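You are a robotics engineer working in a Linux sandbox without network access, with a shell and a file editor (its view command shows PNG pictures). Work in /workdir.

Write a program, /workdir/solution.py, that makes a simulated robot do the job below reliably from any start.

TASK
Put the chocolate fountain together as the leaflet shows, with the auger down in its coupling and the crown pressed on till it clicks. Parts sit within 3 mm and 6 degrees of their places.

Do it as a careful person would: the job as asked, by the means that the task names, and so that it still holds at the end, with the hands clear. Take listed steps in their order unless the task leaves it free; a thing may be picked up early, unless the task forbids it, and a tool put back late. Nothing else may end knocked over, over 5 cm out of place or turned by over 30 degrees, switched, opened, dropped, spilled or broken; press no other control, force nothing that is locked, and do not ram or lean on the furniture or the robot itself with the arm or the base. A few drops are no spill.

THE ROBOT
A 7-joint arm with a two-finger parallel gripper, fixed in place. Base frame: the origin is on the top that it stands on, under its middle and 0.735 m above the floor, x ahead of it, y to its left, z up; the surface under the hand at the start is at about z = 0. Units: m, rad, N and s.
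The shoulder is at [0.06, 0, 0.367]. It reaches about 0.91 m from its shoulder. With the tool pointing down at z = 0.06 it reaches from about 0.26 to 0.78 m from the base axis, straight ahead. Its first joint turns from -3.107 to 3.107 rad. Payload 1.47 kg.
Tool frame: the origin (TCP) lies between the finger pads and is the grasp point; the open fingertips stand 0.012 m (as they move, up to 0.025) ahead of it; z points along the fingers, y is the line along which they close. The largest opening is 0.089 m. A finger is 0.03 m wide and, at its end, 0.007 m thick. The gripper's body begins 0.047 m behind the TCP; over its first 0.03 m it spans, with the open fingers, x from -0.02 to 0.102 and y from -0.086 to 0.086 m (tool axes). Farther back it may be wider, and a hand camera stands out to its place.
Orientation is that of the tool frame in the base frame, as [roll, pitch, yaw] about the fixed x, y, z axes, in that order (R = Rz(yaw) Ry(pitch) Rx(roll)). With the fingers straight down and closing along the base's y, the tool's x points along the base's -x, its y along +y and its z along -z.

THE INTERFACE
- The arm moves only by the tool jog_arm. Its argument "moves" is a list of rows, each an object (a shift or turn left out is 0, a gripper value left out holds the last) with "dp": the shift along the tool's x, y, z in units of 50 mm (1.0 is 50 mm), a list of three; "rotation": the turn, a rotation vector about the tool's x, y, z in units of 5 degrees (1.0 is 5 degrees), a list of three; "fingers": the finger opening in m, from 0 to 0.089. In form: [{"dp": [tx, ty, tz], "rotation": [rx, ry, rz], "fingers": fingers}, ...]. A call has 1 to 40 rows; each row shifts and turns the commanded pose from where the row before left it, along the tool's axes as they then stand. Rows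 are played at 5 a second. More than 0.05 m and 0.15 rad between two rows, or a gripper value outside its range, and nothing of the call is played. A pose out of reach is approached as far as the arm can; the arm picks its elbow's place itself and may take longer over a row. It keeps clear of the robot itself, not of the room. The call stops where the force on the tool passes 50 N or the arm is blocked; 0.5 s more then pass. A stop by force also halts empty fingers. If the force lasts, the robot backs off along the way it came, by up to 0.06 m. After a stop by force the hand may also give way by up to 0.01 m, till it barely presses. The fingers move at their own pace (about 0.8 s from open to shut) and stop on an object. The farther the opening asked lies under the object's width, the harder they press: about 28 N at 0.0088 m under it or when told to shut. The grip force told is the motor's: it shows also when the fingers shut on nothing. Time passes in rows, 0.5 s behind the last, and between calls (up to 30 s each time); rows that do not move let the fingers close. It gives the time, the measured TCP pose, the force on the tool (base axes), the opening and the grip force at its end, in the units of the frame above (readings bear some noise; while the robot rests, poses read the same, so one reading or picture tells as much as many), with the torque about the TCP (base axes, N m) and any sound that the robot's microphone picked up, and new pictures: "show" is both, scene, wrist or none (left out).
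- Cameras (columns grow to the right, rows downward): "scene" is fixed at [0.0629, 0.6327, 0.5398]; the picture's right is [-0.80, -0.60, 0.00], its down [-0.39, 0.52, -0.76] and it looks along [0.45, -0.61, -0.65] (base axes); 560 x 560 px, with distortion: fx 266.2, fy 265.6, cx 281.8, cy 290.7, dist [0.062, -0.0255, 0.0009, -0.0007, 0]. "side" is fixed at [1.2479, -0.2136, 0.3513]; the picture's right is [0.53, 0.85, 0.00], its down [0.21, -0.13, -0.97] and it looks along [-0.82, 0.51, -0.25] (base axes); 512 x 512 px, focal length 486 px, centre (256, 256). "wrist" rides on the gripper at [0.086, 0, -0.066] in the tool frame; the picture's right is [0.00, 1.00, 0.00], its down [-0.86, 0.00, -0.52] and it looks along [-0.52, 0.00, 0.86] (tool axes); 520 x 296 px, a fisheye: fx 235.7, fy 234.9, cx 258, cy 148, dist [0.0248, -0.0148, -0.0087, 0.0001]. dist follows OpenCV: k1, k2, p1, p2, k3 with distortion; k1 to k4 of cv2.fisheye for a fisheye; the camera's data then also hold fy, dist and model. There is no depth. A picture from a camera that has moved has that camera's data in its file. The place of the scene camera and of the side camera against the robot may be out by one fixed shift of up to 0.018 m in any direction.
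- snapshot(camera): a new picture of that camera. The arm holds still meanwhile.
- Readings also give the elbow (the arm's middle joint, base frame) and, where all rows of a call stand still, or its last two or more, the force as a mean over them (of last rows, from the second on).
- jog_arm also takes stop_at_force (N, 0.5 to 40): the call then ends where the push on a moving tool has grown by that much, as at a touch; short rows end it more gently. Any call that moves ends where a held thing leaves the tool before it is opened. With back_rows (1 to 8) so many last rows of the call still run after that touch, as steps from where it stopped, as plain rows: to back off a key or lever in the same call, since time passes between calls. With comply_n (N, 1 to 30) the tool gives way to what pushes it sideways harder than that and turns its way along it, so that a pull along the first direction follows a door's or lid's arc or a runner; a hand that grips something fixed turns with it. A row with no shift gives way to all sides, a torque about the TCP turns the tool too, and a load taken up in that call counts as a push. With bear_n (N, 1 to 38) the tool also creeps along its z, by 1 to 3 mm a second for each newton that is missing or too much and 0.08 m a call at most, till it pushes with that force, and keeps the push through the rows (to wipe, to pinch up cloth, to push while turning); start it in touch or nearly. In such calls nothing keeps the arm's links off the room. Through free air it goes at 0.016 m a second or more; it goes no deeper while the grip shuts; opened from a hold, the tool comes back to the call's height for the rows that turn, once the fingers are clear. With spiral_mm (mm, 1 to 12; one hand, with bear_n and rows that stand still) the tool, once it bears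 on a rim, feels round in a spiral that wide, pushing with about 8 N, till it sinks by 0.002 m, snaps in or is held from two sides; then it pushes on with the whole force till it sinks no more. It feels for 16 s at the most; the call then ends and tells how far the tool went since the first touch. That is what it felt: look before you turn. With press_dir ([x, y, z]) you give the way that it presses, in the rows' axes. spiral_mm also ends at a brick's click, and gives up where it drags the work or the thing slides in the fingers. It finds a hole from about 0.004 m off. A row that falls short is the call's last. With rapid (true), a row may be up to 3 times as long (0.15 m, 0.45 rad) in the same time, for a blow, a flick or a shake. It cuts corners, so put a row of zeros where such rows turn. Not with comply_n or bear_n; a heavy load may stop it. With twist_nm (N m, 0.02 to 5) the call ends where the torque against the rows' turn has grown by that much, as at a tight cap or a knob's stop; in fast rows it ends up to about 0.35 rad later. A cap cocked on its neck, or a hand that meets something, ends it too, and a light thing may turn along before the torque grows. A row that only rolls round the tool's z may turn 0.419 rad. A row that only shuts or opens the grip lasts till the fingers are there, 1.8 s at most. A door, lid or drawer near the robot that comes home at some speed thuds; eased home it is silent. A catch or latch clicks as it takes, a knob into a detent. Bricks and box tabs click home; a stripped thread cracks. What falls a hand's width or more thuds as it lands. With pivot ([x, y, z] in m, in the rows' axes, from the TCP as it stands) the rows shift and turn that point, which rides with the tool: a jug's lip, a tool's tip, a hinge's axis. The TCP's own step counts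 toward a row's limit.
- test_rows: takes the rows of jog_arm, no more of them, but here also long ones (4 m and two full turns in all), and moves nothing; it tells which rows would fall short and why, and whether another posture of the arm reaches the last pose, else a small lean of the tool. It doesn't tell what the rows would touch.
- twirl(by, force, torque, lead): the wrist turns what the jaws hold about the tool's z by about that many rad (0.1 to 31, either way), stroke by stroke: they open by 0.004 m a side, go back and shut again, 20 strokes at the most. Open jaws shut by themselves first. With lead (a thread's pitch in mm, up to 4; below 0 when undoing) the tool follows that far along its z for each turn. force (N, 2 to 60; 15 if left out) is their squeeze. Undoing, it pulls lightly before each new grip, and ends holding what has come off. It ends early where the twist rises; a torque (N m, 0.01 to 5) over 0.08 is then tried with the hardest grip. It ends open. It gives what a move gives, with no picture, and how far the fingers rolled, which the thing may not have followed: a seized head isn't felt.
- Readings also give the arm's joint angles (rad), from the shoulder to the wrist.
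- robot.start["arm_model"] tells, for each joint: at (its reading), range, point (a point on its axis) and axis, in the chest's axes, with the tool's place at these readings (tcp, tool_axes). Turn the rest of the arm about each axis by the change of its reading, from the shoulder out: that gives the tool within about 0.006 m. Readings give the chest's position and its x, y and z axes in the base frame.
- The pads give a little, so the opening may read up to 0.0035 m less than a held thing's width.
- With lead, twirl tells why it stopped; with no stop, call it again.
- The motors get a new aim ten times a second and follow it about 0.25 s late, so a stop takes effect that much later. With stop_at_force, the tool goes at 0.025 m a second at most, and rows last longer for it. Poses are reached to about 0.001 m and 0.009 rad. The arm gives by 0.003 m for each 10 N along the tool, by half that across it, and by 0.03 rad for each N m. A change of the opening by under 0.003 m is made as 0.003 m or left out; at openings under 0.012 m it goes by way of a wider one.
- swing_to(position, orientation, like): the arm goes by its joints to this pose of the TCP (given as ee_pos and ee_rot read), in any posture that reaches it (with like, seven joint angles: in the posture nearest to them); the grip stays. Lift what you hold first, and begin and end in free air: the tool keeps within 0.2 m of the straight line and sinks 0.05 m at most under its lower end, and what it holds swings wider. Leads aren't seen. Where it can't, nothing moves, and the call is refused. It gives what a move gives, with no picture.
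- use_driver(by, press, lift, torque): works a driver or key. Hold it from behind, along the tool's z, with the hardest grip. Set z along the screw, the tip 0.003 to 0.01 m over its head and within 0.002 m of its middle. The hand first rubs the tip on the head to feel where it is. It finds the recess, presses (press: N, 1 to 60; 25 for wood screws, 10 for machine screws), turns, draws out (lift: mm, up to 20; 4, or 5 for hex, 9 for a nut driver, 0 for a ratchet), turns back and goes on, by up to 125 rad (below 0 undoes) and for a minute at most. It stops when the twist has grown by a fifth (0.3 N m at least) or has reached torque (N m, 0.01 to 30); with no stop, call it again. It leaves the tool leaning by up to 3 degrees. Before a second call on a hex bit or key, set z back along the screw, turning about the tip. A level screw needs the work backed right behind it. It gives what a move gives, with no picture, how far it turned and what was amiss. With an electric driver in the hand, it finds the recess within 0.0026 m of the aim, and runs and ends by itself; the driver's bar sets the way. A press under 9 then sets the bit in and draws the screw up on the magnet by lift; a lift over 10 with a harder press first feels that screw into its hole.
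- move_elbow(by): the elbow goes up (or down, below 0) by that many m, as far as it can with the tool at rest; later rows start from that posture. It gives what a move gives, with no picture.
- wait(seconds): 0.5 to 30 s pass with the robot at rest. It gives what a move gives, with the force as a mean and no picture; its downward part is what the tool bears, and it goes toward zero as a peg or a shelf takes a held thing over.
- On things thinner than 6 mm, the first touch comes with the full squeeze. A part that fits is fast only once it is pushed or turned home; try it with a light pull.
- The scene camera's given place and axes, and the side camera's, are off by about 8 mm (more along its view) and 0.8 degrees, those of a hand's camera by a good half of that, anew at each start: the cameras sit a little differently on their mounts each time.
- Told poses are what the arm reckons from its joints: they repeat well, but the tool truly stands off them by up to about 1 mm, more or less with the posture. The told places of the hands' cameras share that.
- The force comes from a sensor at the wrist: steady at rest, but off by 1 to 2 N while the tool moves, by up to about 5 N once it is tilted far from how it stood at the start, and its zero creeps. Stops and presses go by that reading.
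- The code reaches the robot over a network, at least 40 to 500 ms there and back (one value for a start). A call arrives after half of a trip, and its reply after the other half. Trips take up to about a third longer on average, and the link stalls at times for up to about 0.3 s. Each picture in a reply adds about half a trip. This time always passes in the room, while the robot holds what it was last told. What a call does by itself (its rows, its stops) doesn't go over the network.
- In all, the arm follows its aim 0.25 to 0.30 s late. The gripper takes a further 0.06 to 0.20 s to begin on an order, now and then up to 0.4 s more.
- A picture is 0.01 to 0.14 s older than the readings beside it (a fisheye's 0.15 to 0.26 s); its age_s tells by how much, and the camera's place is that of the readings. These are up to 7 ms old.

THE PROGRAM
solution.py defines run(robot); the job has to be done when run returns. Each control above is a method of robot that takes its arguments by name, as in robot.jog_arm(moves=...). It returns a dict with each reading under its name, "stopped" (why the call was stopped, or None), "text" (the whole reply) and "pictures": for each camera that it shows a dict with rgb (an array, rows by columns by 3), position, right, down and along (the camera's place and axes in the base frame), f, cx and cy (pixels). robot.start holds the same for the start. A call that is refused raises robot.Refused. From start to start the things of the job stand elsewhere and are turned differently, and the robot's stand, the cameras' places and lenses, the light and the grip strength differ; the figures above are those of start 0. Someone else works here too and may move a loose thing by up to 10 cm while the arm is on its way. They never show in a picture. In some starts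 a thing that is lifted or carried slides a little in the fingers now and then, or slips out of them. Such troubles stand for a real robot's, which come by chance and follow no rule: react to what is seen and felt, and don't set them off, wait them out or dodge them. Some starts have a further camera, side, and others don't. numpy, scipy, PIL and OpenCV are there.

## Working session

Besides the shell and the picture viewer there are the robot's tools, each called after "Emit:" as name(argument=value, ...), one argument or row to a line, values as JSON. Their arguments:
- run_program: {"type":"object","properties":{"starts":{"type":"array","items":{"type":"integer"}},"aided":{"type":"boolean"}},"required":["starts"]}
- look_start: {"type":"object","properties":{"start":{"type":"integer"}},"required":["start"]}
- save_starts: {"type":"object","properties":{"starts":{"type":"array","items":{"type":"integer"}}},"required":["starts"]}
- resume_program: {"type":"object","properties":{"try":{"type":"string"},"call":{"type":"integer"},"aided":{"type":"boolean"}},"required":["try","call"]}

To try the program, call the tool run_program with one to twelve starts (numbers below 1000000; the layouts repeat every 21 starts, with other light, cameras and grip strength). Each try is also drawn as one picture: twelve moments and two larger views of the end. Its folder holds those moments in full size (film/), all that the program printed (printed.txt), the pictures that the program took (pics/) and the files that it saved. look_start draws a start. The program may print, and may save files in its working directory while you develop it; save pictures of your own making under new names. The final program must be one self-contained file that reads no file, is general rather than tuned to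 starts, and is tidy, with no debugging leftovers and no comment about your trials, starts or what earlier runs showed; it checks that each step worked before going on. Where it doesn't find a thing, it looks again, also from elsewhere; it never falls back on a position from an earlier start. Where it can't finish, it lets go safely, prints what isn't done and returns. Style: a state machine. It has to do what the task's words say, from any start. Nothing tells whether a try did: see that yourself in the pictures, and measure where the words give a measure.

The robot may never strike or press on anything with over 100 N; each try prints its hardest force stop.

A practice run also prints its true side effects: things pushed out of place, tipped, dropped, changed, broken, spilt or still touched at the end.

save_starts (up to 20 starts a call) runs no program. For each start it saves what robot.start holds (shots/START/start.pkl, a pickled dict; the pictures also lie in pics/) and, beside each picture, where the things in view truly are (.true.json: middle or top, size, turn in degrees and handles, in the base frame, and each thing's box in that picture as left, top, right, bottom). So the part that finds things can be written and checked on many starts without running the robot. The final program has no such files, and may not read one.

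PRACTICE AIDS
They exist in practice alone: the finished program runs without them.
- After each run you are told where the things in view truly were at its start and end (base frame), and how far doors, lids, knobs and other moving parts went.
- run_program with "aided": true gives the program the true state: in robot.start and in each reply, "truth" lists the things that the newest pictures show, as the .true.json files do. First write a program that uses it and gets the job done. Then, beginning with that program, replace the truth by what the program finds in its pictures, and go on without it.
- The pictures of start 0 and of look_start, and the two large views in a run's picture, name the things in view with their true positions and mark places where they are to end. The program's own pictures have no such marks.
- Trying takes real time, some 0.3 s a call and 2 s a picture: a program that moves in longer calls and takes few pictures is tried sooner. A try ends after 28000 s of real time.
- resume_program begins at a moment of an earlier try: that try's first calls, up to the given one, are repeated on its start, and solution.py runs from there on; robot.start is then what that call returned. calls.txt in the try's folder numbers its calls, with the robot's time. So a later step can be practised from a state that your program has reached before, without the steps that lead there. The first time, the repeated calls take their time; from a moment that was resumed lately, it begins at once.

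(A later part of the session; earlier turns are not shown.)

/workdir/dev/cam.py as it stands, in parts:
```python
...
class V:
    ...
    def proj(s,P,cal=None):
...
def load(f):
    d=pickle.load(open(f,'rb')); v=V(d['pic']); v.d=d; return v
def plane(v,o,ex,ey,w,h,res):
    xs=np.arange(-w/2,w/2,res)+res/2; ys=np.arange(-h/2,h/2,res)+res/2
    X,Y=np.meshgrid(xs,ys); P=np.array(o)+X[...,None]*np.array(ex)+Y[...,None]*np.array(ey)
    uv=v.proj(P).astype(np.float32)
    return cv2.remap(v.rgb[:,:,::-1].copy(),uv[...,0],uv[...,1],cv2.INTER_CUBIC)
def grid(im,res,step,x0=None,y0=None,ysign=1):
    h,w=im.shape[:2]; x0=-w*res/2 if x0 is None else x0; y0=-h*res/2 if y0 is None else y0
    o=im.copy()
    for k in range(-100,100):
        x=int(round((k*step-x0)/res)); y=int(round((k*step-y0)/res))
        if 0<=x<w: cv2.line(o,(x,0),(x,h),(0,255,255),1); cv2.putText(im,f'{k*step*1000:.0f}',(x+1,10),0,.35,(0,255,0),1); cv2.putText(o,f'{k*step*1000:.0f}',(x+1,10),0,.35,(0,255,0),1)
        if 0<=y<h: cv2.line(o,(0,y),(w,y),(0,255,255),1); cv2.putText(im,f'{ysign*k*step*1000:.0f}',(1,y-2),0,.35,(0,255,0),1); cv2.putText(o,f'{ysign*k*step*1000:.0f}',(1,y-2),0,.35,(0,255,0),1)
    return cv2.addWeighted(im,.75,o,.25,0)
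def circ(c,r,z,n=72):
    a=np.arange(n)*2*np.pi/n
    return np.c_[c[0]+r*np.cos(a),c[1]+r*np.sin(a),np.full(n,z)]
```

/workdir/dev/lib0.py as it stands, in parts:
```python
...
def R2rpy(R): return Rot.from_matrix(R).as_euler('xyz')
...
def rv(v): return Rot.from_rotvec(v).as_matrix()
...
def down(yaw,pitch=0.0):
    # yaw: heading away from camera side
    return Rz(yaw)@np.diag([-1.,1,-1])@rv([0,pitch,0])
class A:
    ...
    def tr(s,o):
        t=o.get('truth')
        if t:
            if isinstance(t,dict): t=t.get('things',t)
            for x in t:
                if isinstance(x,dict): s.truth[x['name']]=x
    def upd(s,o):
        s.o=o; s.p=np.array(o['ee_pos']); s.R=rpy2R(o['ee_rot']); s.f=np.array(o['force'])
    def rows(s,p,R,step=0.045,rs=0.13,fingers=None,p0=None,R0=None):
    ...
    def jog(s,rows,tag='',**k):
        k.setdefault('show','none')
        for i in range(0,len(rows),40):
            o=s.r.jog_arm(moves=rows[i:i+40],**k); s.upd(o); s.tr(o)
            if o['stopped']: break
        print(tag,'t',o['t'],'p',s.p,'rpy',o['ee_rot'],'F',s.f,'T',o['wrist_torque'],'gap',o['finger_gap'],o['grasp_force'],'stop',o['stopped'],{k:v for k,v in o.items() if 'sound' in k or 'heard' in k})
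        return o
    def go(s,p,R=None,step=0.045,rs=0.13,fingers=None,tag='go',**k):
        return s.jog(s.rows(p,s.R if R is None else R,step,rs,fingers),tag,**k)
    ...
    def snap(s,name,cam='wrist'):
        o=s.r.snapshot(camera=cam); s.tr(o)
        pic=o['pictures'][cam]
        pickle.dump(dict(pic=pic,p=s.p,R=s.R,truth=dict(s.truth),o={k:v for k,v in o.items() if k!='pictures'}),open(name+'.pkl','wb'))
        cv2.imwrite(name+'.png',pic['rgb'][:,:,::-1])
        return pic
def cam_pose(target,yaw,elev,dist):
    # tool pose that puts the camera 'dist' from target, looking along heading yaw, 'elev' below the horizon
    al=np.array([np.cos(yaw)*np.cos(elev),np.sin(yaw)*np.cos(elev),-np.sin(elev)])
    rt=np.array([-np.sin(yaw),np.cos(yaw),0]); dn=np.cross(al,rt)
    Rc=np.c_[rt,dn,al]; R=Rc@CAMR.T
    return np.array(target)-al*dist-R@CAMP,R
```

View /workdir/m1.png

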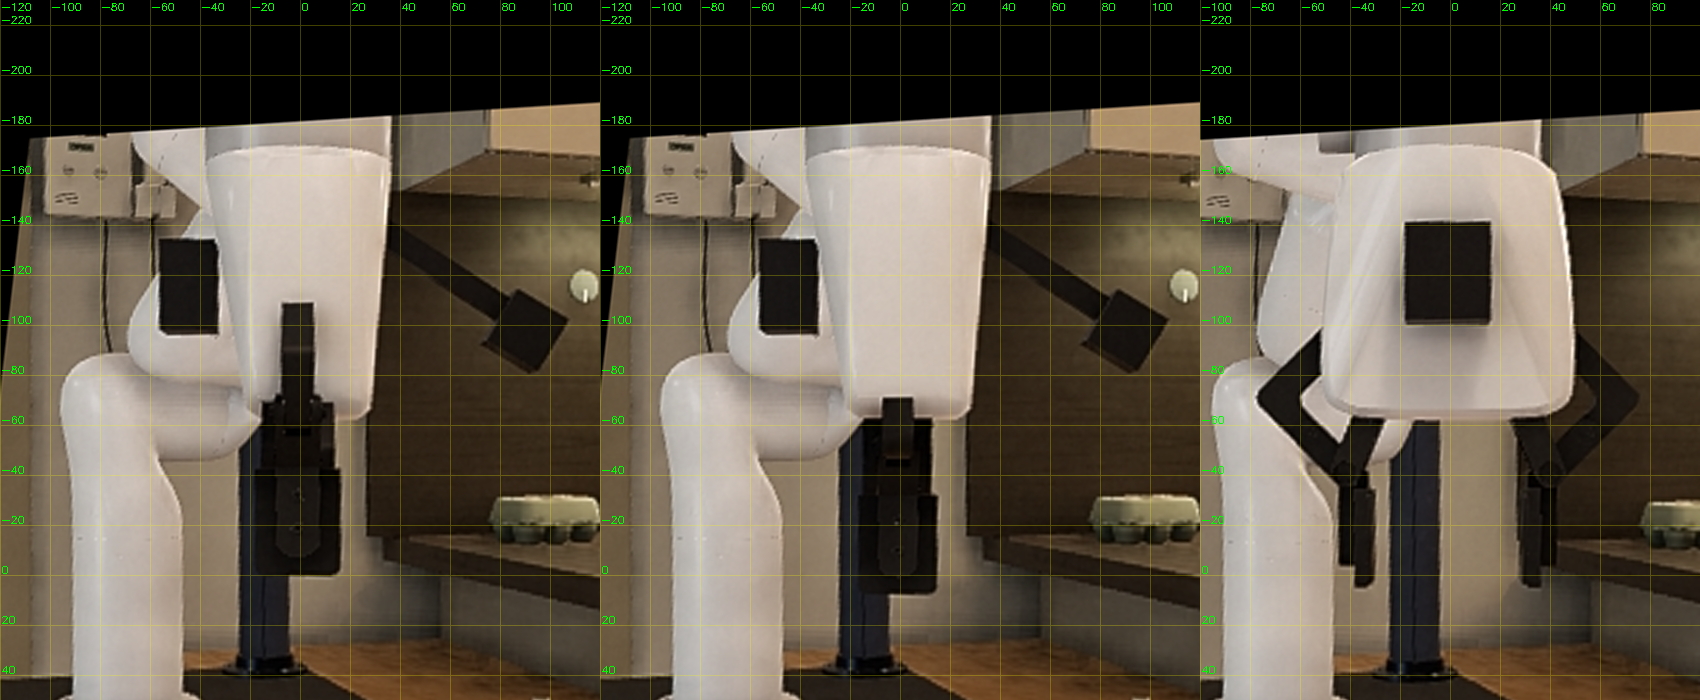

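```bash
cd /workdir; cat > dev/kin0.py <<'E'
PTS=np.array([[0.06,0,0.367],[0.06,0,0.367],[0.06,0,0.66],[0.1125,0,0.66],[0.035,0,1.0025],[0.035,0,1.0025],[-0.041,0,1.0995]])
AX=np.array([[0,0,1.],[0,1,0],[0,0,1],[0,1,0],[0,0,1],[0,1,0],[0,0,1]])
TCP0=np.array([-0.041,0,1.2493]); TR0=np.diag([-1.,-1,1])
LO=np.array([-3.054,-2.024,-3.054,-0.052,-3.054,-1.658,-3.054]); HI=np.array([3.054,2.059,3.054,3.159,3.054,3.106,3.054])
def fk(q):
    R=np.eye(3); t=np.zeros(3); P=[];A_=[]
    for i in range(7):
        P.append(R@PTS[i]+t); A_.append(R@AX[i])
        Ri=rv(AX[i]*q[i]); t=t+R@(PTS[i]-Ri@PTS[i]); R=R@Ri
    return R@TCP0+t,R@TR0,np.array(P),np.array(A_)
def swivel(q):
    p,R,P,_=fk(q); u=P[4]-P[0]; u/=np.linalg.norm(u); e=P[3]-P[0]; e-=u*(e@u); up=np.array([0,0,1.])-u*u[2]; up/=np.linalg.norm(up)
    return np.arctan2(e@np.cross(u,up),e@up)
def ik(p,R,q0,pull=True,it=100):
    q=np.array(q0,float)
    for k in range(it):
        pp,RR,P,A_=fk(q); e=np.r_[p-pp,0.3*Rot.from_matrix(R@RR.T).as_rotvec()]
        J=np.r_[np.cross(A_,pp-P).T,0.3*A_.T]; Ji=J.T@np.linalg.inv(J@J.T+1e-4*np.eye(6))
        d=Ji@e
        if pull and k<it-20: d+=(np.eye(7)-Ji@J)@(0.3*np.array([0,0,-q[2],0,0,0,0]))
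        d*=min(1,0.3/max(1e-9,np.abs(d).max())); q=np.clip(q+d,LO,HI)
    return q,np.linalg.norm(e)
def good(p,R):
    az=np.arctan2(p[1],p[0]-0.06); best=None
    for q5,q6 in((0,1.0),(1.5,1),(-1.5,1),(0,-0.5)):
      for q7 in(-2,0,2):
        q,e=ik(np.array(p),R,[az,0.4,0,1.6,q5,q6,q7],it=60)
        c=e*1e3+abs(q[2])+0.2*abs(q[4])+0.1*abs(q[6])
        if best is None or c<best[0]: best=(c,q,e)
    return best[1:]
def swing(a,p,R):
    q,e=good(p,R)
    try: o=a.r.swing_to(position=list(p),orientation=R2rpy(R).tolist(),like=q.tolist())
    except a.r.Refused as x: print('refused',x); return False
    a.upd(o); a.tr(o); print('swing',o['t'],'want',q,round(e,4),'got',o['joint angles'],'err',a.p-p,o['stopped']); return True
E
cat > dev/e5.py <<'E'
def run(robot):
    a=A(robot)
    def lg(): 
        q=a.o['joint angles']; print('     q',q,'sw',round(swivel(q),3),'fkerr',fk(q)[0]-a.p)
    lg()
    def path(p,R,n):
        p0,R0=a.p.copy(),a.R.copy(); w=Rot.from_matrix(R0.T@R).as_rotvec()
        for i in range(1,n+1):
            o=robot.jog_arm(moves=a.rows(p0+(np.array(p)-p0)*i/n,R0@rv(w*i/n))); a.upd(o); print(a.p,end=''); lg()
    path([0.65,0.1,0.3],down(0),5)
    swing(a,np.array([0.4,0.0,0.3]),down(0)); lg(); print(a.o['text'])
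    path([0.65,0.1,0.3],down(0),5)
    path([0.4,-0.2,0.15],down(0.5),5)
    swing(a,np.array([0.55,0.0,0.3]),down(np.pi+0.5,-1.0)); lg()
    path([0.55,0.,0.1],down(np.pi+0.5,-1.0),4)
    swing(a,np.array([0.45,0.0,0.3]),down(np.pi+1.5,-1.0)); lg()
    path([0.45,0.,0.1],down(np.pi+1.5,-1.0),4)
    o=robot.move_elbow(by=-0.05); a.upd(o); lg()
    path([0.45,0.,0.3],down(np.pi+1.5,-1.0),4)
    def view(name,t,yaw,el,d,up=0.26):
        p,R=cam_pose(t,np.radians(yaw),np.radians(el),d)
        q=a.p.copy(); q[2]=max(up,q[2]); a.go(q)
        q=p.copy(); q[2]=max(up,p[2]); 
        if swing(a,q,R): a.go(p,R,tag=name); a.jog([{}]); a.snap(name)
    view('crown_s',[0.838,0.217,0.02],50,22,0.16)
    view('sieve_s',[0.736,0.219,0.02],75,20,0.17)
    view('small_s',[0.63,0.212,0.02],65,20,0.17)
    view('base_s',[0.46,0.26,0.085],70,10,0.14)
    view('tower_s',[0.29,0.362,0.13],130,15,0.15)
    view('auger_s',[0.29,0.282,0.10],110,15,0.14)
E
cat dev/lib0.py dev/kin0.py dev/e5.py > solution.py
```

```text
(no output)
```

Emit:
run_program(
  starts=[0],
)

```text
start 0: the program ran to its end; ended at 91 s after 61 calls; force stops 0; side effects: none; picture: runs/008_start0/film.png
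truly, at the start (base frame, m): chocolate fountain base middle [0.46, 0.26, 0.05], turned 0.0 degrees; fountain basin middle [0.138, 0.307, 0.023], turned 0.0 degrees; drive coupling middle [0.296, 0.179, 0.017], turned -6.0 degrees; auger middle [0.29, 0.282, 0.071], turned 0.0 degrees; fountain tower middle [0.29, 0.362, 0.084], turned 0.0 degrees; lump sieve middle [0.736, 0.219, 0.017], turned 0.0 degrees; large tier middle [0.655, 0.337, 0.019], turned 0.0 degrees; medium tier middle [0.805, 0.347, 0.019], turned 0.0 degrees; small tier middle [0.63, 0.212, 0.019], turned 0.0 degrees; fountain crown middle [0.838, 0.217, 0.019], turned 0.0 degrees; basin tray middle [0.19, 0.287, 0.008], turned 0.0 degrees; chocolate fountain leaflet middle [0.459, 0.542, 0.133], turned -4.0 degrees
truly, at the end (base frame, m): chocolate fountain base middle [0.46, 0.26, 0.05], turned 0.0 degrees; fountain basin middle [0.138, 0.307, 0.023], turned 0.0 degrees; drive coupling middle [0.296, 0.179, 0.017], turned -6.0 degrees; auger middle [0.29, 0.282, 0.071], turned 0.0 degrees; fountain tower middle [0.29, 0.362, 0.084], turned 0.0 degrees; lump sieve middle [0.736, 0.219, 0.017], turned 0.0 degrees; large tier middle [0.655, 0.337, 0.019], turned 0.0 degrees; medium tier middle [0.805, 0.347, 0.019], turned 0.0 degrees; small tier middle [0.63, 0.212, 0.019], turned 0.0 degrees; fountain crown middle [0.838, 0.217, 0.019], turned 0.0 degrees; basin tray middle [0.19, 0.287, 0.008], turned 0.0 degrees; chocolate fountain leaflet middle [0.459, 0.542, 0.133], turned -4.0 degrees
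s t 64.9 p [0.7228 0.1703 0.0815] rpy [3.138, 0.672, -1.831] F [-0.1  0.  -0.3] T [0.02, -0.02, 0.0] gap 0.0889 0.0 stop None {}
 t 66.7 p [0.722  0.1696 0.0805] rpy [3.14, 0.672, -1.831] F [-0.5 -0.4 -0.3] T [0.06, -0.07, -0.04] gap 0.0889 0.0 stop None {}
go t 68.7 p [0.7222 0.1689 0.2603] rpy [3.14, 0.672, -1.829] F [-0.2  0.  -0.2] T [0.02, -0.03, -0.01] gap 0.0889 0.0 stop None {}
swing 70.5 want [ 0.1571  0.245  -0.0002  2.079   1.0083  0.6625  1.3882] 0.0 got [0.113, 0.243, 0.049, 2.084, 1.005, 0.651, 1.391] err [-0.0003  0.0008  0.    ] None
small_s t 72.3 p [0.6077 0.1639 0.0802] rpy [-3.14, 0.675, -2.005] F [-0.2 -0.1 -0.1] T [0.0, -0.03, -0.01] gap 0.0889 0.1 stop None {}
 t 73.2 p [0.6078 0.1642 0.0806] rpy [-3.14, 0.674, -2.005] F [-0.1 -0.2 -0.2] T [0.03, -0.03, 0.0] gap 0.0889 0.0 stop None {}
go t 75.2 p [0.6076 0.1638 0.2598] rpy [-3.14, 0.674, -2.005] F [ 0.1 -0.4 -0.2] T [0.06, 0.0, 0.03] gap 0.0889 0.1 stop None {}
swing 77.0 want [ 0.358  -0.1357 -0.0001  2.5775  1.4848  0.6124  1.0196] 0.0 got [0.361, -0.138, -0.003, 2.58, 1.482, 0.613, 1.023] err [-0.0007  0.0001  0.0006] None
base_s t 78.4 p [0.4509 0.2298 0.1299] rpy [3.138, 0.854, -1.922] F [ 0.  -0.3 -0.2] T [0.03, -0.01, 0.0] gap 0.0889 0.0 stop None {}
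 t 79.3 p [0.4502 0.2299 0.1303] rpy [3.138, 0.852, -1.922] F [-0.1  0.  -0.1] T [-0.01, -0.02, 0.0] gap 0.0889 0.0 stop None {}
go t 81.1 p [0.4493 0.2298 0.2604] rpy [3.14, 0.85, -1.922] F [ 0.3  0.5 -0.2] T [-0.02, 0.01, 0.01] gap 0.0889 0.1 stop None {}
swing 82.9 want [ 0.5712  0.0121 -0.      2.3482  0.8786  1.1039  0.8983] 0.0 got [0.45, 0.012, 0.122, 2.346, 0.874, 1.103, 0.902] err [-0.0002  0.0007  0.0005] None
tower_s t 84.0 p [0.3136 0.3326 0.1801] rpy [3.14, 0.766, -0.873] F [-0.2  0.1  0. ] T [-0.04, -0.04, -0.01] gap 0.0889 0.0 stop None {}
 t 85.0 p [0.3138 0.3328 0.1802] rpy [3.14, 0.764, -0.875] F [0.2 0.2 0.2] T [-0.04, 0.01, 0.03] gap 0.0889 0.0 stop None {}
go t 86.6 p [0.3138 0.3323 0.2603] rpy [-3.139, 0.766, -0.873] F [-0.3  0.4  0.7] T [-0.08, -0.07, 0.0] gap 0.0889 0.0 stop None {}
swing 88.2 want [ 0.4238 -0.3198 -0.0009  2.6993  0.9826  0.98    0.9773] 0.0 got [0.414, -0.323, 0.007, 2.702, 0.991, 0.983, 0.974] err [-0.0001 -0.0001  0.0003] None
auger_s t 89.6 p [0.2992 0.2556 0.1478] rpy [-3.142, 0.76, -1.22] F [ 0.2  0.1 -0.1] T [-0.01, 0.01, 0.03] gap 0.0889 0.1 stop None {}
 t 90.6 p [0.2992 0.2557 0.1478] rpy [-3.141, 0.761, -1.22] F [ 0.   0.3 -0.1] T [-0.03, 0.0, 0.01] gap 0.0889 0.1 stop None {}
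```

```bash
cd /workdir; grep -v "^go\|^ t" runs/008_start0/printed.txt | cut -c1-220
```

```text
     q [1.337, -0.387, -0.852, 2.36, -0.332, 1.07, -2.454] sw 0.335 fkerr [-0.     -0.0005 -0.0005]
[0.462  0.1449 0.303 ]     q [1.396, -0.211, -1.002, 2.231, -0.208, 1.037, -2.63] sw 0.2 fkerr [ 0.0001 -0.     -0.0002]
[0.508  0.1334 0.3026]     q [1.41, 0.044, -1.131, 2.091, 0.045, 1.033, -2.887] sw -0.044 fkerr [-0.0001  0.0005  0.0001]
[0.5556 0.1228 0.3017]     q [1.084, 0.241, -0.908, 1.923, 0.218, 1.073, -3.06] sw -0.205 fkerr [0.0002 0.0005 0.0005]
[0.6026 0.1112 0.3009]     q [0.632, 0.335, -0.496, 1.731, 0.178, 1.119, -3.065] sw -0.168 fkerr [ 0.0001 -0.0001  0.0002]
[0.6498 0.1012 0.3009]     q [0.412, 0.473, -0.309, 1.504, 0.148, 1.187, -3.061] sw -0.147 fkerr [ 0.0001 -0.0002  0.0005]
swing 14.5 want [-0.1941 -0.4203  0.1805  2.5234  0.0853  1.0341  3.054 ] 0.0047 got [-0.25, -0.428, 0.23, 2.525, 0.115, 1.035, 3.046] err [-0.0006  0.0004  0.    ] None
     q [-0.25, -0.428, 0.23, 2.525, 0.115, 1.035, 3.046] sw -0.115 fkerr [ 0.0004 -0.0004  0.0003]
t: 14.5
ee_pos: [0.3994, 0.0004, 0.3]
ee_rot: [3.138, 0.002, 3.138]
force: [0.1, -0.4, 0.0]
wrist_torque: [0.05, 0.02, 0.0]
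finger_gap: 0.0889
grasp_force: 0.1
joint angles: [-0.25, -0.428, 0.23, 2.525, 0.115, 1.035, 3.046]
elbow: [-0.0098, 0.0301, 0.655]
chest position: [-0.0, -0.0001, 0.3669]
chest axes: [[1.0, 0.0, 0.0], [0.0, 1.0, 0.0], [0.0, 0.0, 1.0]]
[0.4504 0.0201 0.3001]     q [-0.517, -0.272, 0.536, 2.363, 0.168, 1.018, 3.056] sw -0.159 fkerr [0.0003 0.0005 0.0005]
[0.4991 0.0396 0.2991]     q [-1.204, -0.197, 1.243, 2.187, 0.22, 1.037, 3.063] sw -0.208 fkerr [-0.0006  0.0006 -0.0005]
[0.5502 0.0607 0.3012]     q [-1.794, -0.372, 1.792, 1.979, 0.401, 1.108, 2.972] sw -0.396 fkerr [ 0.0001 -0.0009  0.0002]
[0.5998 0.0796 0.2995]     q [-2.03, -0.574, 1.95, 1.744, 0.569, 1.223, 2.908] sw -0.569 fkerr [-0.0002  0.0009  0.0001]
[0.6495 0.1003 0.3   ]     q [-2.217, -0.731, 2.054, 1.475, 0.656, 1.332, 2.93] sw -0.675 fkerr [-0.0001 -0.0004  0.0003]
[0.5997 0.0412 0.2695]     q [-2.107, -0.574, 1.991, 1.819, 0.585, 1.133, 2.719] sw -0.547 fkerr [-0.0002 -0.0006  0.    ]
[ 0.5497 -0.0202  0.2405]     q [-2.049, -0.459, 1.908, 2.066, 0.524, 0.983, 2.525] sw -0.45 fkerr [0.0006 0.0003 0.0003]
[ 0.4998 -0.0799  0.21  ]     q [-2.044, -0.354, 1.829, 2.276, 0.478, 0.827, 2.309] sw -0.352 fkerr [-0.0003 -0.0007  0.0001]
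[ 0.4497 -0.1401  0.1803]     q [-2.152, -0.29, 1.819, 2.419, 0.445, 0.698, 2.07] sw -0.285 fkerr [0.0004 0.0003 0.    ]
[ 0.3993 -0.2004  0.1502]     q [-2.416, -0.295, 1.925, 2.499, 0.503, 0.599, 1.737] sw -0.277 fkerr [-0.     -0.0007  0.0001]
swing 31.7 want [ 0.1784  1.0914 -0.      0.603  -0.3969  2.3828 -0.4734] 0.0 got [0.175, 1.091, 0.007, 0.604, -0.401, 2.384, -0.469] err [-0.0004 -0.0001  0.0005] None
     q [0.175, 1.091, 0.007, 0.604, -0.401, 2.384, -0.469] sw 0.006 fkerr [ 0.0001 -0.0004 -0.0005]
[ 0.5499 -0.0007  0.25  ]     q [0.159, 1.087, 0.026, 0.749, -0.372, 2.253, -0.401] sw 0.023 fkerr [ 0.0003 -0.0002 -0.0001]
[0.5503 0.0008 0.2   ]     q [0.155, 1.126, 0.033, 0.819, -0.358, 2.149, -0.363] sw 0.03 fkerr [-0.0004 -0.0003 -0.0001]
[ 0.5496 -0.0007  0.1503]     q [0.148, 1.204, 0.031, 0.815, -0.342, 2.079, -0.332] sw 0.029 fkerr [-0.0002 -0.0003  0.0007]
[0.5502 0.0004 0.1005]     q [0.154, 1.312, 0.028, 0.759, -0.34, 2.023, -0.319] sw 0.027 fkerr [0.0004 0.0004 0.0001]
swing 39.3 want [ 0.469   0.1251  0.0001  2.1698 -0.807   1.5368 -0.6983] 0.0 got [0.443, 0.12, 0.03, 2.173, -0.813, 1.536, -0.696] err [0.0003 0.0004 0.0006] None
     q [0.443, 0.12, 0.03, 2.173, -0.813, 1.536, -0.696] sw 0.004 fkerr [0.0001 0.0005 0.0004]
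[ 0.4492 -0.0005  0.25  ]     q [0.435, 0.218, 0.026, 2.203, -0.827, 1.447, -0.607] sw 0.006 fkerr [ 0.0001  0.0008 -0.0003]
[0.4504 0.0004 0.2001]     q [0.428, 0.333, 0.021, 2.204, -0.848, 1.365, -0.527] sw 0.007 fkerr [-0.0004  0.0001  0.0001]
[0.4505 0.     0.1505]     q [0.422, 0.461, 0.014, 2.185, -0.876, 1.288, -0.449] sw 0.006 fkerr [ 0.0001  0.     -0.0004]
[0.4508 0.     0.0998]     q [0.424, 0.604, 0.003, 2.143, -0.909, 1.225, -0.363] sw 0.002 fkerr [-0.0001 -0.0009 -0.0001]
     q [-0.379, 0.876, 0.883, 2.103, -1.309, 1.71, -0.164] sw 0.645 fkerr [ 0.0006 -0.0004  0.0002]
[0.4494 0.0001 0.1496]     q [-0.443, 0.754, 0.976, 2.145, -1.236, 1.735, -0.232] sw 0.604 fkerr [0.0002 0.0003 0.0004]
[ 0.4505 -0.0001  0.2002]     q [-0.504, 0.618, 1.058, 2.162, -1.152, 1.744, -0.323] sw 0.531 fkerr [-0.      0.0007 -0.0001]
[0.4499 0.0006 0.2508]     q [-0.583, 0.503, 1.157, 2.152, -1.075, 1.778, -0.421] sw 0.465 fkerr [-0.0001 -0.0004 -0.0006]
[0.4495 0.     0.2995]     q [-0.688, 0.374, 1.269, 2.138, -1.007, 1.787, -0.532] sw 0.373 fkerr [ 0.0002  0.0002 -0.0002]
swing 55.5 want [0.1631 0.849  0.0012 1.1838 0.6494 0.7005 2.0139] 0.0 got [0.157, 0.848, 0.01, 1.187, 0.646, 0.695, 2.018] err [ 0.0003 -0.0003 -0.0004] None
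crown_s t 57.5 p [0.8124 0.1856 0.0793] rpy [-3.141, 0.642, -2.264] F [ 0.2 -0.3  0.1] T [0.02, 0.03, 0.04] gap 0.0889 0.0 stop None {}
swing 62.5 want [ 0.0836  0.654  -0.0003  1.4572  0.8135  0.9488  1.4512] 0.0 got [0.077, 0.651, 0.009, 1.464, 0.815, 0.941, 1.447] err [-0.0002 -0.0004  0.0003] None
sieve_s t 64.9 p [0.7228 0.1703 0.0815] rpy [3.138, 0.672, -1.831] F [-0.1  0.  -0.3] T [0.02, -0.02, 0.0] gap 0.0889 0.0 stop None {}
swing 70.5 want [ 0.1571  0.245  -0.0002  2.079   1.0083  0.6625  1.3882] 0.0 got [0.113, 0.243, 0.049, 2.084, 1.005, 0.651, 1.391] err [-0.0003  0.0008  0.    ] None
small_s t 72.3 p [0.6077 0.1639 0.0802] rpy [-3.14, 0.675, -2.005] F [-0.2 -0.1 -0.1] T [0.0, -0.03, -0.01] gap 0.0889 0.1 stop None {}
swing 77.0 want [ 0.358  -0.1357 -0.0001  2.5775  1.4848  0.6124  1.0196] 0.0 got [0.361, -0.138, -0.003, 2.58, 1.482, 0.613, 1.023] err [-0.0007  0.0001  0.0006] None
base_s t 78.4 p [0.4509 0.2298 0.1299] rpy [3.138, 0.854, -1.922] F [ 0.  -0.3 -0.2] T [0.03, -0.01, 0.0] gap 0.0889 0.0 stop None {}
swing 82.9 want [ 0.5712  0.0121 -0.      2.3482  0.8786  1.1039  0.8983] 0.0 got [0.45, 0.012, 0.122, 2.346, 0.874, 1.103, 0.902] err [-0.0002  0.0007  0.0005] None
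tower_s t 84.0 p [0.3136 0.3326 0.1801] rpy [3.14, 0.766, -0.873] F [-0.2  0.1  0. ] T [-0.04, -0.04, -0.01] gap 0.0889 0.0 stop None {}
swing 88.2 want [ 0.4238 -0.3198 -0.0009  2.6993  0.9826  0.98    0.9773] 0.0 got [0.414, -0.323, 0.007, 2.702, 0.991, 0.983, 0.974] err [-0.0001 -0.0001  0.0003] None
auger_s t 89.6 p [0.2992 0.2556 0.1478] rpy [-3.142, 0.76, -1.22] F [ 0.2  0.1 -0.1] T [-0.01, 0.01, 0.03] gap 0.0889 0.1 stop None {}
```

```bash
cd /workdir; cat > t1.py <<'E'
import sys; sys.path.insert(0,'dev')
from cam import *
d='runs/008_start0/'
def side(n,c,w,h,res=0.00022,zc=None):
    v=load(d+n+'.pkl'); c=np.array(c); u=c-v.p0; u[2]=0; u/=np.linalg.norm(u); ex=np.array([u[1],-u[0],0])
    im=plane(v,c,ex,[0,0,-1],w,h,res); return grid(im,res,0.01,y0=-c[2]-h/2,ysign=-1)
a=np.hstack([side('crown_s',[0.838,0.217,0.02],.11,.07),side('sieve_s',[0.736,0.219,0.02],.11,.07),side('small_s',[0.63,0.212,0.02],.11,.07)])
b=np.hstack([side('base_s',[0.46,0.26,0.08],.11,.16),side('tower_s',[0.29,0.362,0.10],.11,.16),side('auger_s',[0.29,0.282,0.075],.11,.16)])
cv2.imwrite('m1.png',np.vstack([a,b]))
E
python3 t1.py
```

```text
(no output)
```

View /workdir/m1.png

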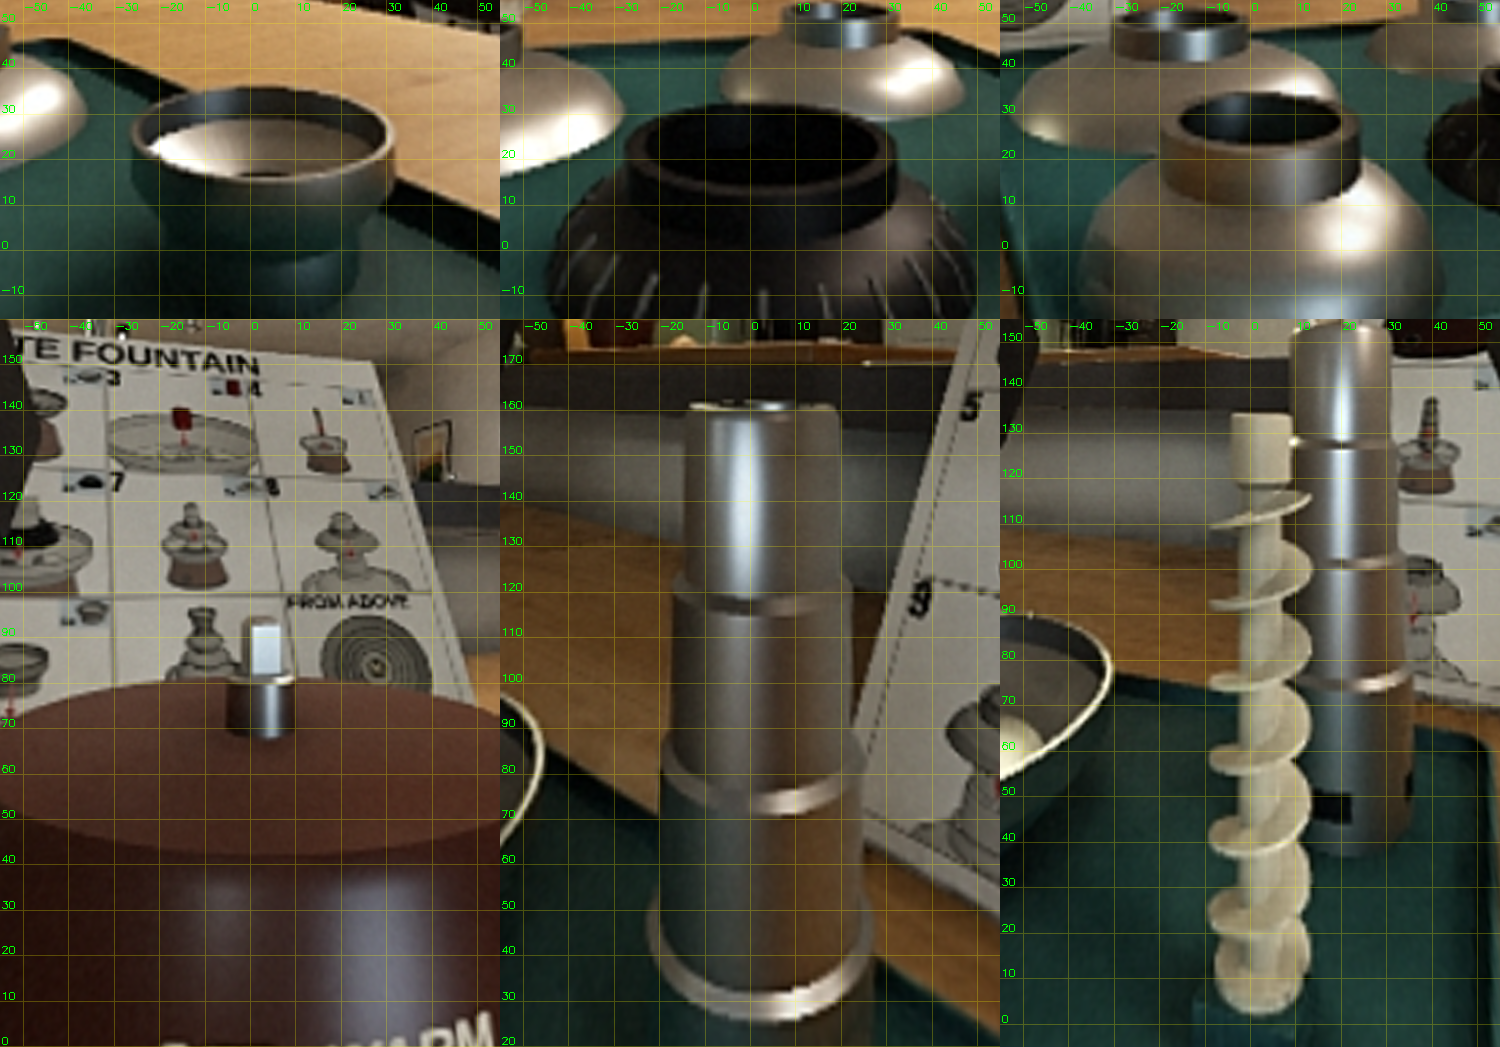

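```bash
cd /workdir; cat > t2.py <<'E'
import sys; sys.path.insert(0,'dev')
from cam import *
import glob
# name: list of (r,z,kind)  kind: +1 brighter outside, 0 any, 2 ridge
M={'base':[(0.066,0.074,0),(0.007,0.086,0)],
'basin':[(0.082,0.042,2),(0.027,0.018,2),(0.0075,0.017,1),(0.055,0.007,0)],
'coup':[(0.009,0.030,0)],'auger':[(0.0065,0.138,0)],'tower':[(0.013,0.1645,1),(0.0165,0.1645,0)],
'sieve':[(0.026,0.029,1),(0.030,0.029,0),(0.045,0.004,0)],'large':[(0.023,0.034,1),(0.027,0.034,0),(0.062,0.004,0)],
'medium':[(0.02025,0.034,1),(0.02425,0.034,0),(0.05,0.004,0)],'small':[(0.0175,0.034,1),(0.0215,0.034,0),(0.039,0.004,0)],'crown':[(0.027,0.033,2)]}
C=dict(base=[0.26,-0.41],basin=[0.301,-0.069],coup=[0.175,-0.16],auger=[0.276,-0.221],tower=[0.356,-0.221],sieve=[0.217,-0.686],large=[0.334,-0.604],medium=[0.345,-0.754],small=[0.209,-0.58],crown=[0.216,-0.788])
views=[load(f) for f in sorted(glob.glob('runs/005_start1/*.pkl'))]+[load('runs/006_start1/w60.pkl'),load('runs/006_start1/w0.pkl')]
for v in views:
    g=np.sqrt(v.rgb.astype(np.float32)/255); v.g=cv2.GaussianBlur(g,(0,0),0.7)
names=list(M); keys=[(n,i) for n in names for i in range(len(M[n]))]
x=np.r_[np.zeros(7),np.ravel([C[n] for n in names]),np.ravel([M[n][i][:2] for n,i in keys])]; x0=x.copy()
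def parts(x): return x[:7],dict(zip(names,x[7:27].reshape(-1,2))),dict(zip(keys,x[27:].reshape(-1,2)))
def meas(v,c,r,z,kind,cal,w):
    uv=v.proj(circ(c,r,z),cal); t=np.roll(uv,-1,0)-np.roll(uv,1,0); n=np.c_[t[:,1],-t[:,0]]; n/=np.linalg.norm(n,axis=1)[:,None]
    n*=np.sign(((uv-uv.mean(0))*n).sum()); s=np.arange(-w-1,w+1.01,.25); S=uv[:,None]+s[None,:,None]*n[:,None]
    I=cv2.remap(v.g,S[...,0].astype(np.float32),S[...,1].astype(np.float32),cv2.INTER_CUBIC)
    if kind==2: L=I.mean(2); G=2*L[:,4:-4]-L[:,8:]-L[:,:-8]
    else:
        D=I[:,6:-2]-I[:,2:-6]; G=D.mean(2) if kind==1 else np.linalg.norm(D,axis=2)/1.7
    k=G.argmax(1); ok=(k>0)&(k<G.shape[1]-1)&(G.max(1)>0.015)&(uv[:,0]>30)&(uv[:,0]<490)&(uv[:,1]>5)&(uv[:,1]<185)
    return uv+s[4:-4][k][:,None]*n,n,ok
for it,w in enumerate([8,6,5,4,3,3,2,2,1.5,1.5,1.5]):
    cal,Cc,Rz=parts(x); obs=[]
    for v in views:
        for k in keys:
            c=Cc[k[0]]; r,z=Rz[k]; d=np.r_[c,z]-v.p0
            if np.linalg.norm(d)>0.36 or -d[2]/np.linalg.norm(d)<0.5: continue
            if it<4 and (k[1]>0 or k[0] in('auger',)): continue
            uv,n,ok=meas(v,c,r,z,M[k[0]][k[1]][2],cal,w)
            if z<0.005: ok&=((circ(c,r,z)[:,:2]-c)@(-d[:2]))>0
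            if ok.sum()>12: obs.append((v,k,uv[ok],n[ok],ok))
    def res(x):
        cal,Cc,Rz=parts(x)
        pr=(x-x0)/np.r_[[.005]*3,[.01]*3,.01,[.001]*20,[1e-5 if it<4 else .001]*(2*len(keys))]
        return np.concatenate([((v.proj(circ(Cc[k[0]],*Rz[k])[ok],cal)-uv)*n).sum(1) for v,k,uv,n,ok in obs]+[pr*0.3])
    x=least_squares(res,x,loss='cauchy',f_scale=w/4,x_scale=1e-3,max_nfev=8).x
    print(it,x[:7],np.median(np.abs(res(x))))
cal,Cc,Rz=parts(x)
for n in names: print(n,(Cc[n]-C[n])*1000,[np.round(Rz[(n,i)]*1000,1).tolist() for i in range(len(M[n]))])
ims=[]
for s in (0,6):
    d=pickle.load(open(f'shots/{s}/start.pkl','rb')); v=V(d['pictures']['scene'])
    ims.append(grid(plane(v,[0,0,0.1],[1,0,0],[0,-1,0],0.7,0.7,0.001),0.001,0.05,ysign=-1))
cv2.imwrite('m1.png',np.hstack(ims))
E
python3 t2.py
```

```text
0 [ 0.0037  0.0014 -0.0045 -0.0002  0.0062  0.0006 -0.0019] 0.8744714181634567
1 [ 0.0027  0.0011 -0.0039  0.0007  0.0104 -0.0005 -0.0015] 0.5437869991340901
2 [ 0.0019  0.0004 -0.0045 -0.0006  0.015  -0.0025  0.0003] 0.4691238003068255
3 [ 0.0016 -0.0001 -0.0043 -0.0012  0.016  -0.0025  0.0008] 0.4408119338966484
4 [ 0.0017 -0.0001 -0.0038 -0.0004  0.0157 -0.0017 -0.0003] 0.4066518599813015
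5 [ 0.0017 -0.0005 -0.0036 -0.0017  0.016  -0.0019 -0.0008] 0.406058413317569
6 [ 0.0017 -0.0006 -0.0036 -0.0016  0.0162 -0.0018 -0.0006] 0.3475400934543026
7 [ 0.0017 -0.0006 -0.0035 -0.0015  0.0161 -0.0018 -0.0008] 0.28911101808609735
8 [ 0.0016 -0.0007 -0.0035 -0.0017  0.0164 -0.0019 -0.0009] 0.2843336370880143
9 [ 0.0016 -0.0007 -0.0034 -0.0019  0.0164 -0.0019 -0.0011] 0.2636652697258032
10 [ 0.0017 -0.0007 -0.0035 -0.0019  0.0162 -0.0019 -0.0009] 0.26482838783876994
base [-0.5016 -0.0466] [[57.3, 73.6], [8.0, 84.8]]
basin [0.2957 0.405 ] [[82.6, 40.2], [27.6, 15.9], [6.9, 12.7], [60.4, 6.0]]
coup [3.6732 0.5047] [[6.5, 29.2]]
auger [-1.2808 -0.9956] [[6.6, 134.5]]
tower [-0.4953 -0.5894] [[12.0, 164.6], [15.8, 164.3]]
sieve [-0.5673  0.2813] [[24.7, 27.0], [29.6, 27.2], [44.9, 2.6]]
large [0.1782 0.2691] [[21.7, 32.8], [26.9, 32.6], [61.8, 1.3]]
medium [-3.2357  0.318 ] [[18.5, 38.9], [18.5, 38.9], [49.1, 9.5]]
small [-0.0387  0.2489] [[16.5, 32.5], [21.7, 32.3], [38.6, 0.4]]
crown [-3.2618  4.5318] [[26.2, 42.8]]
```

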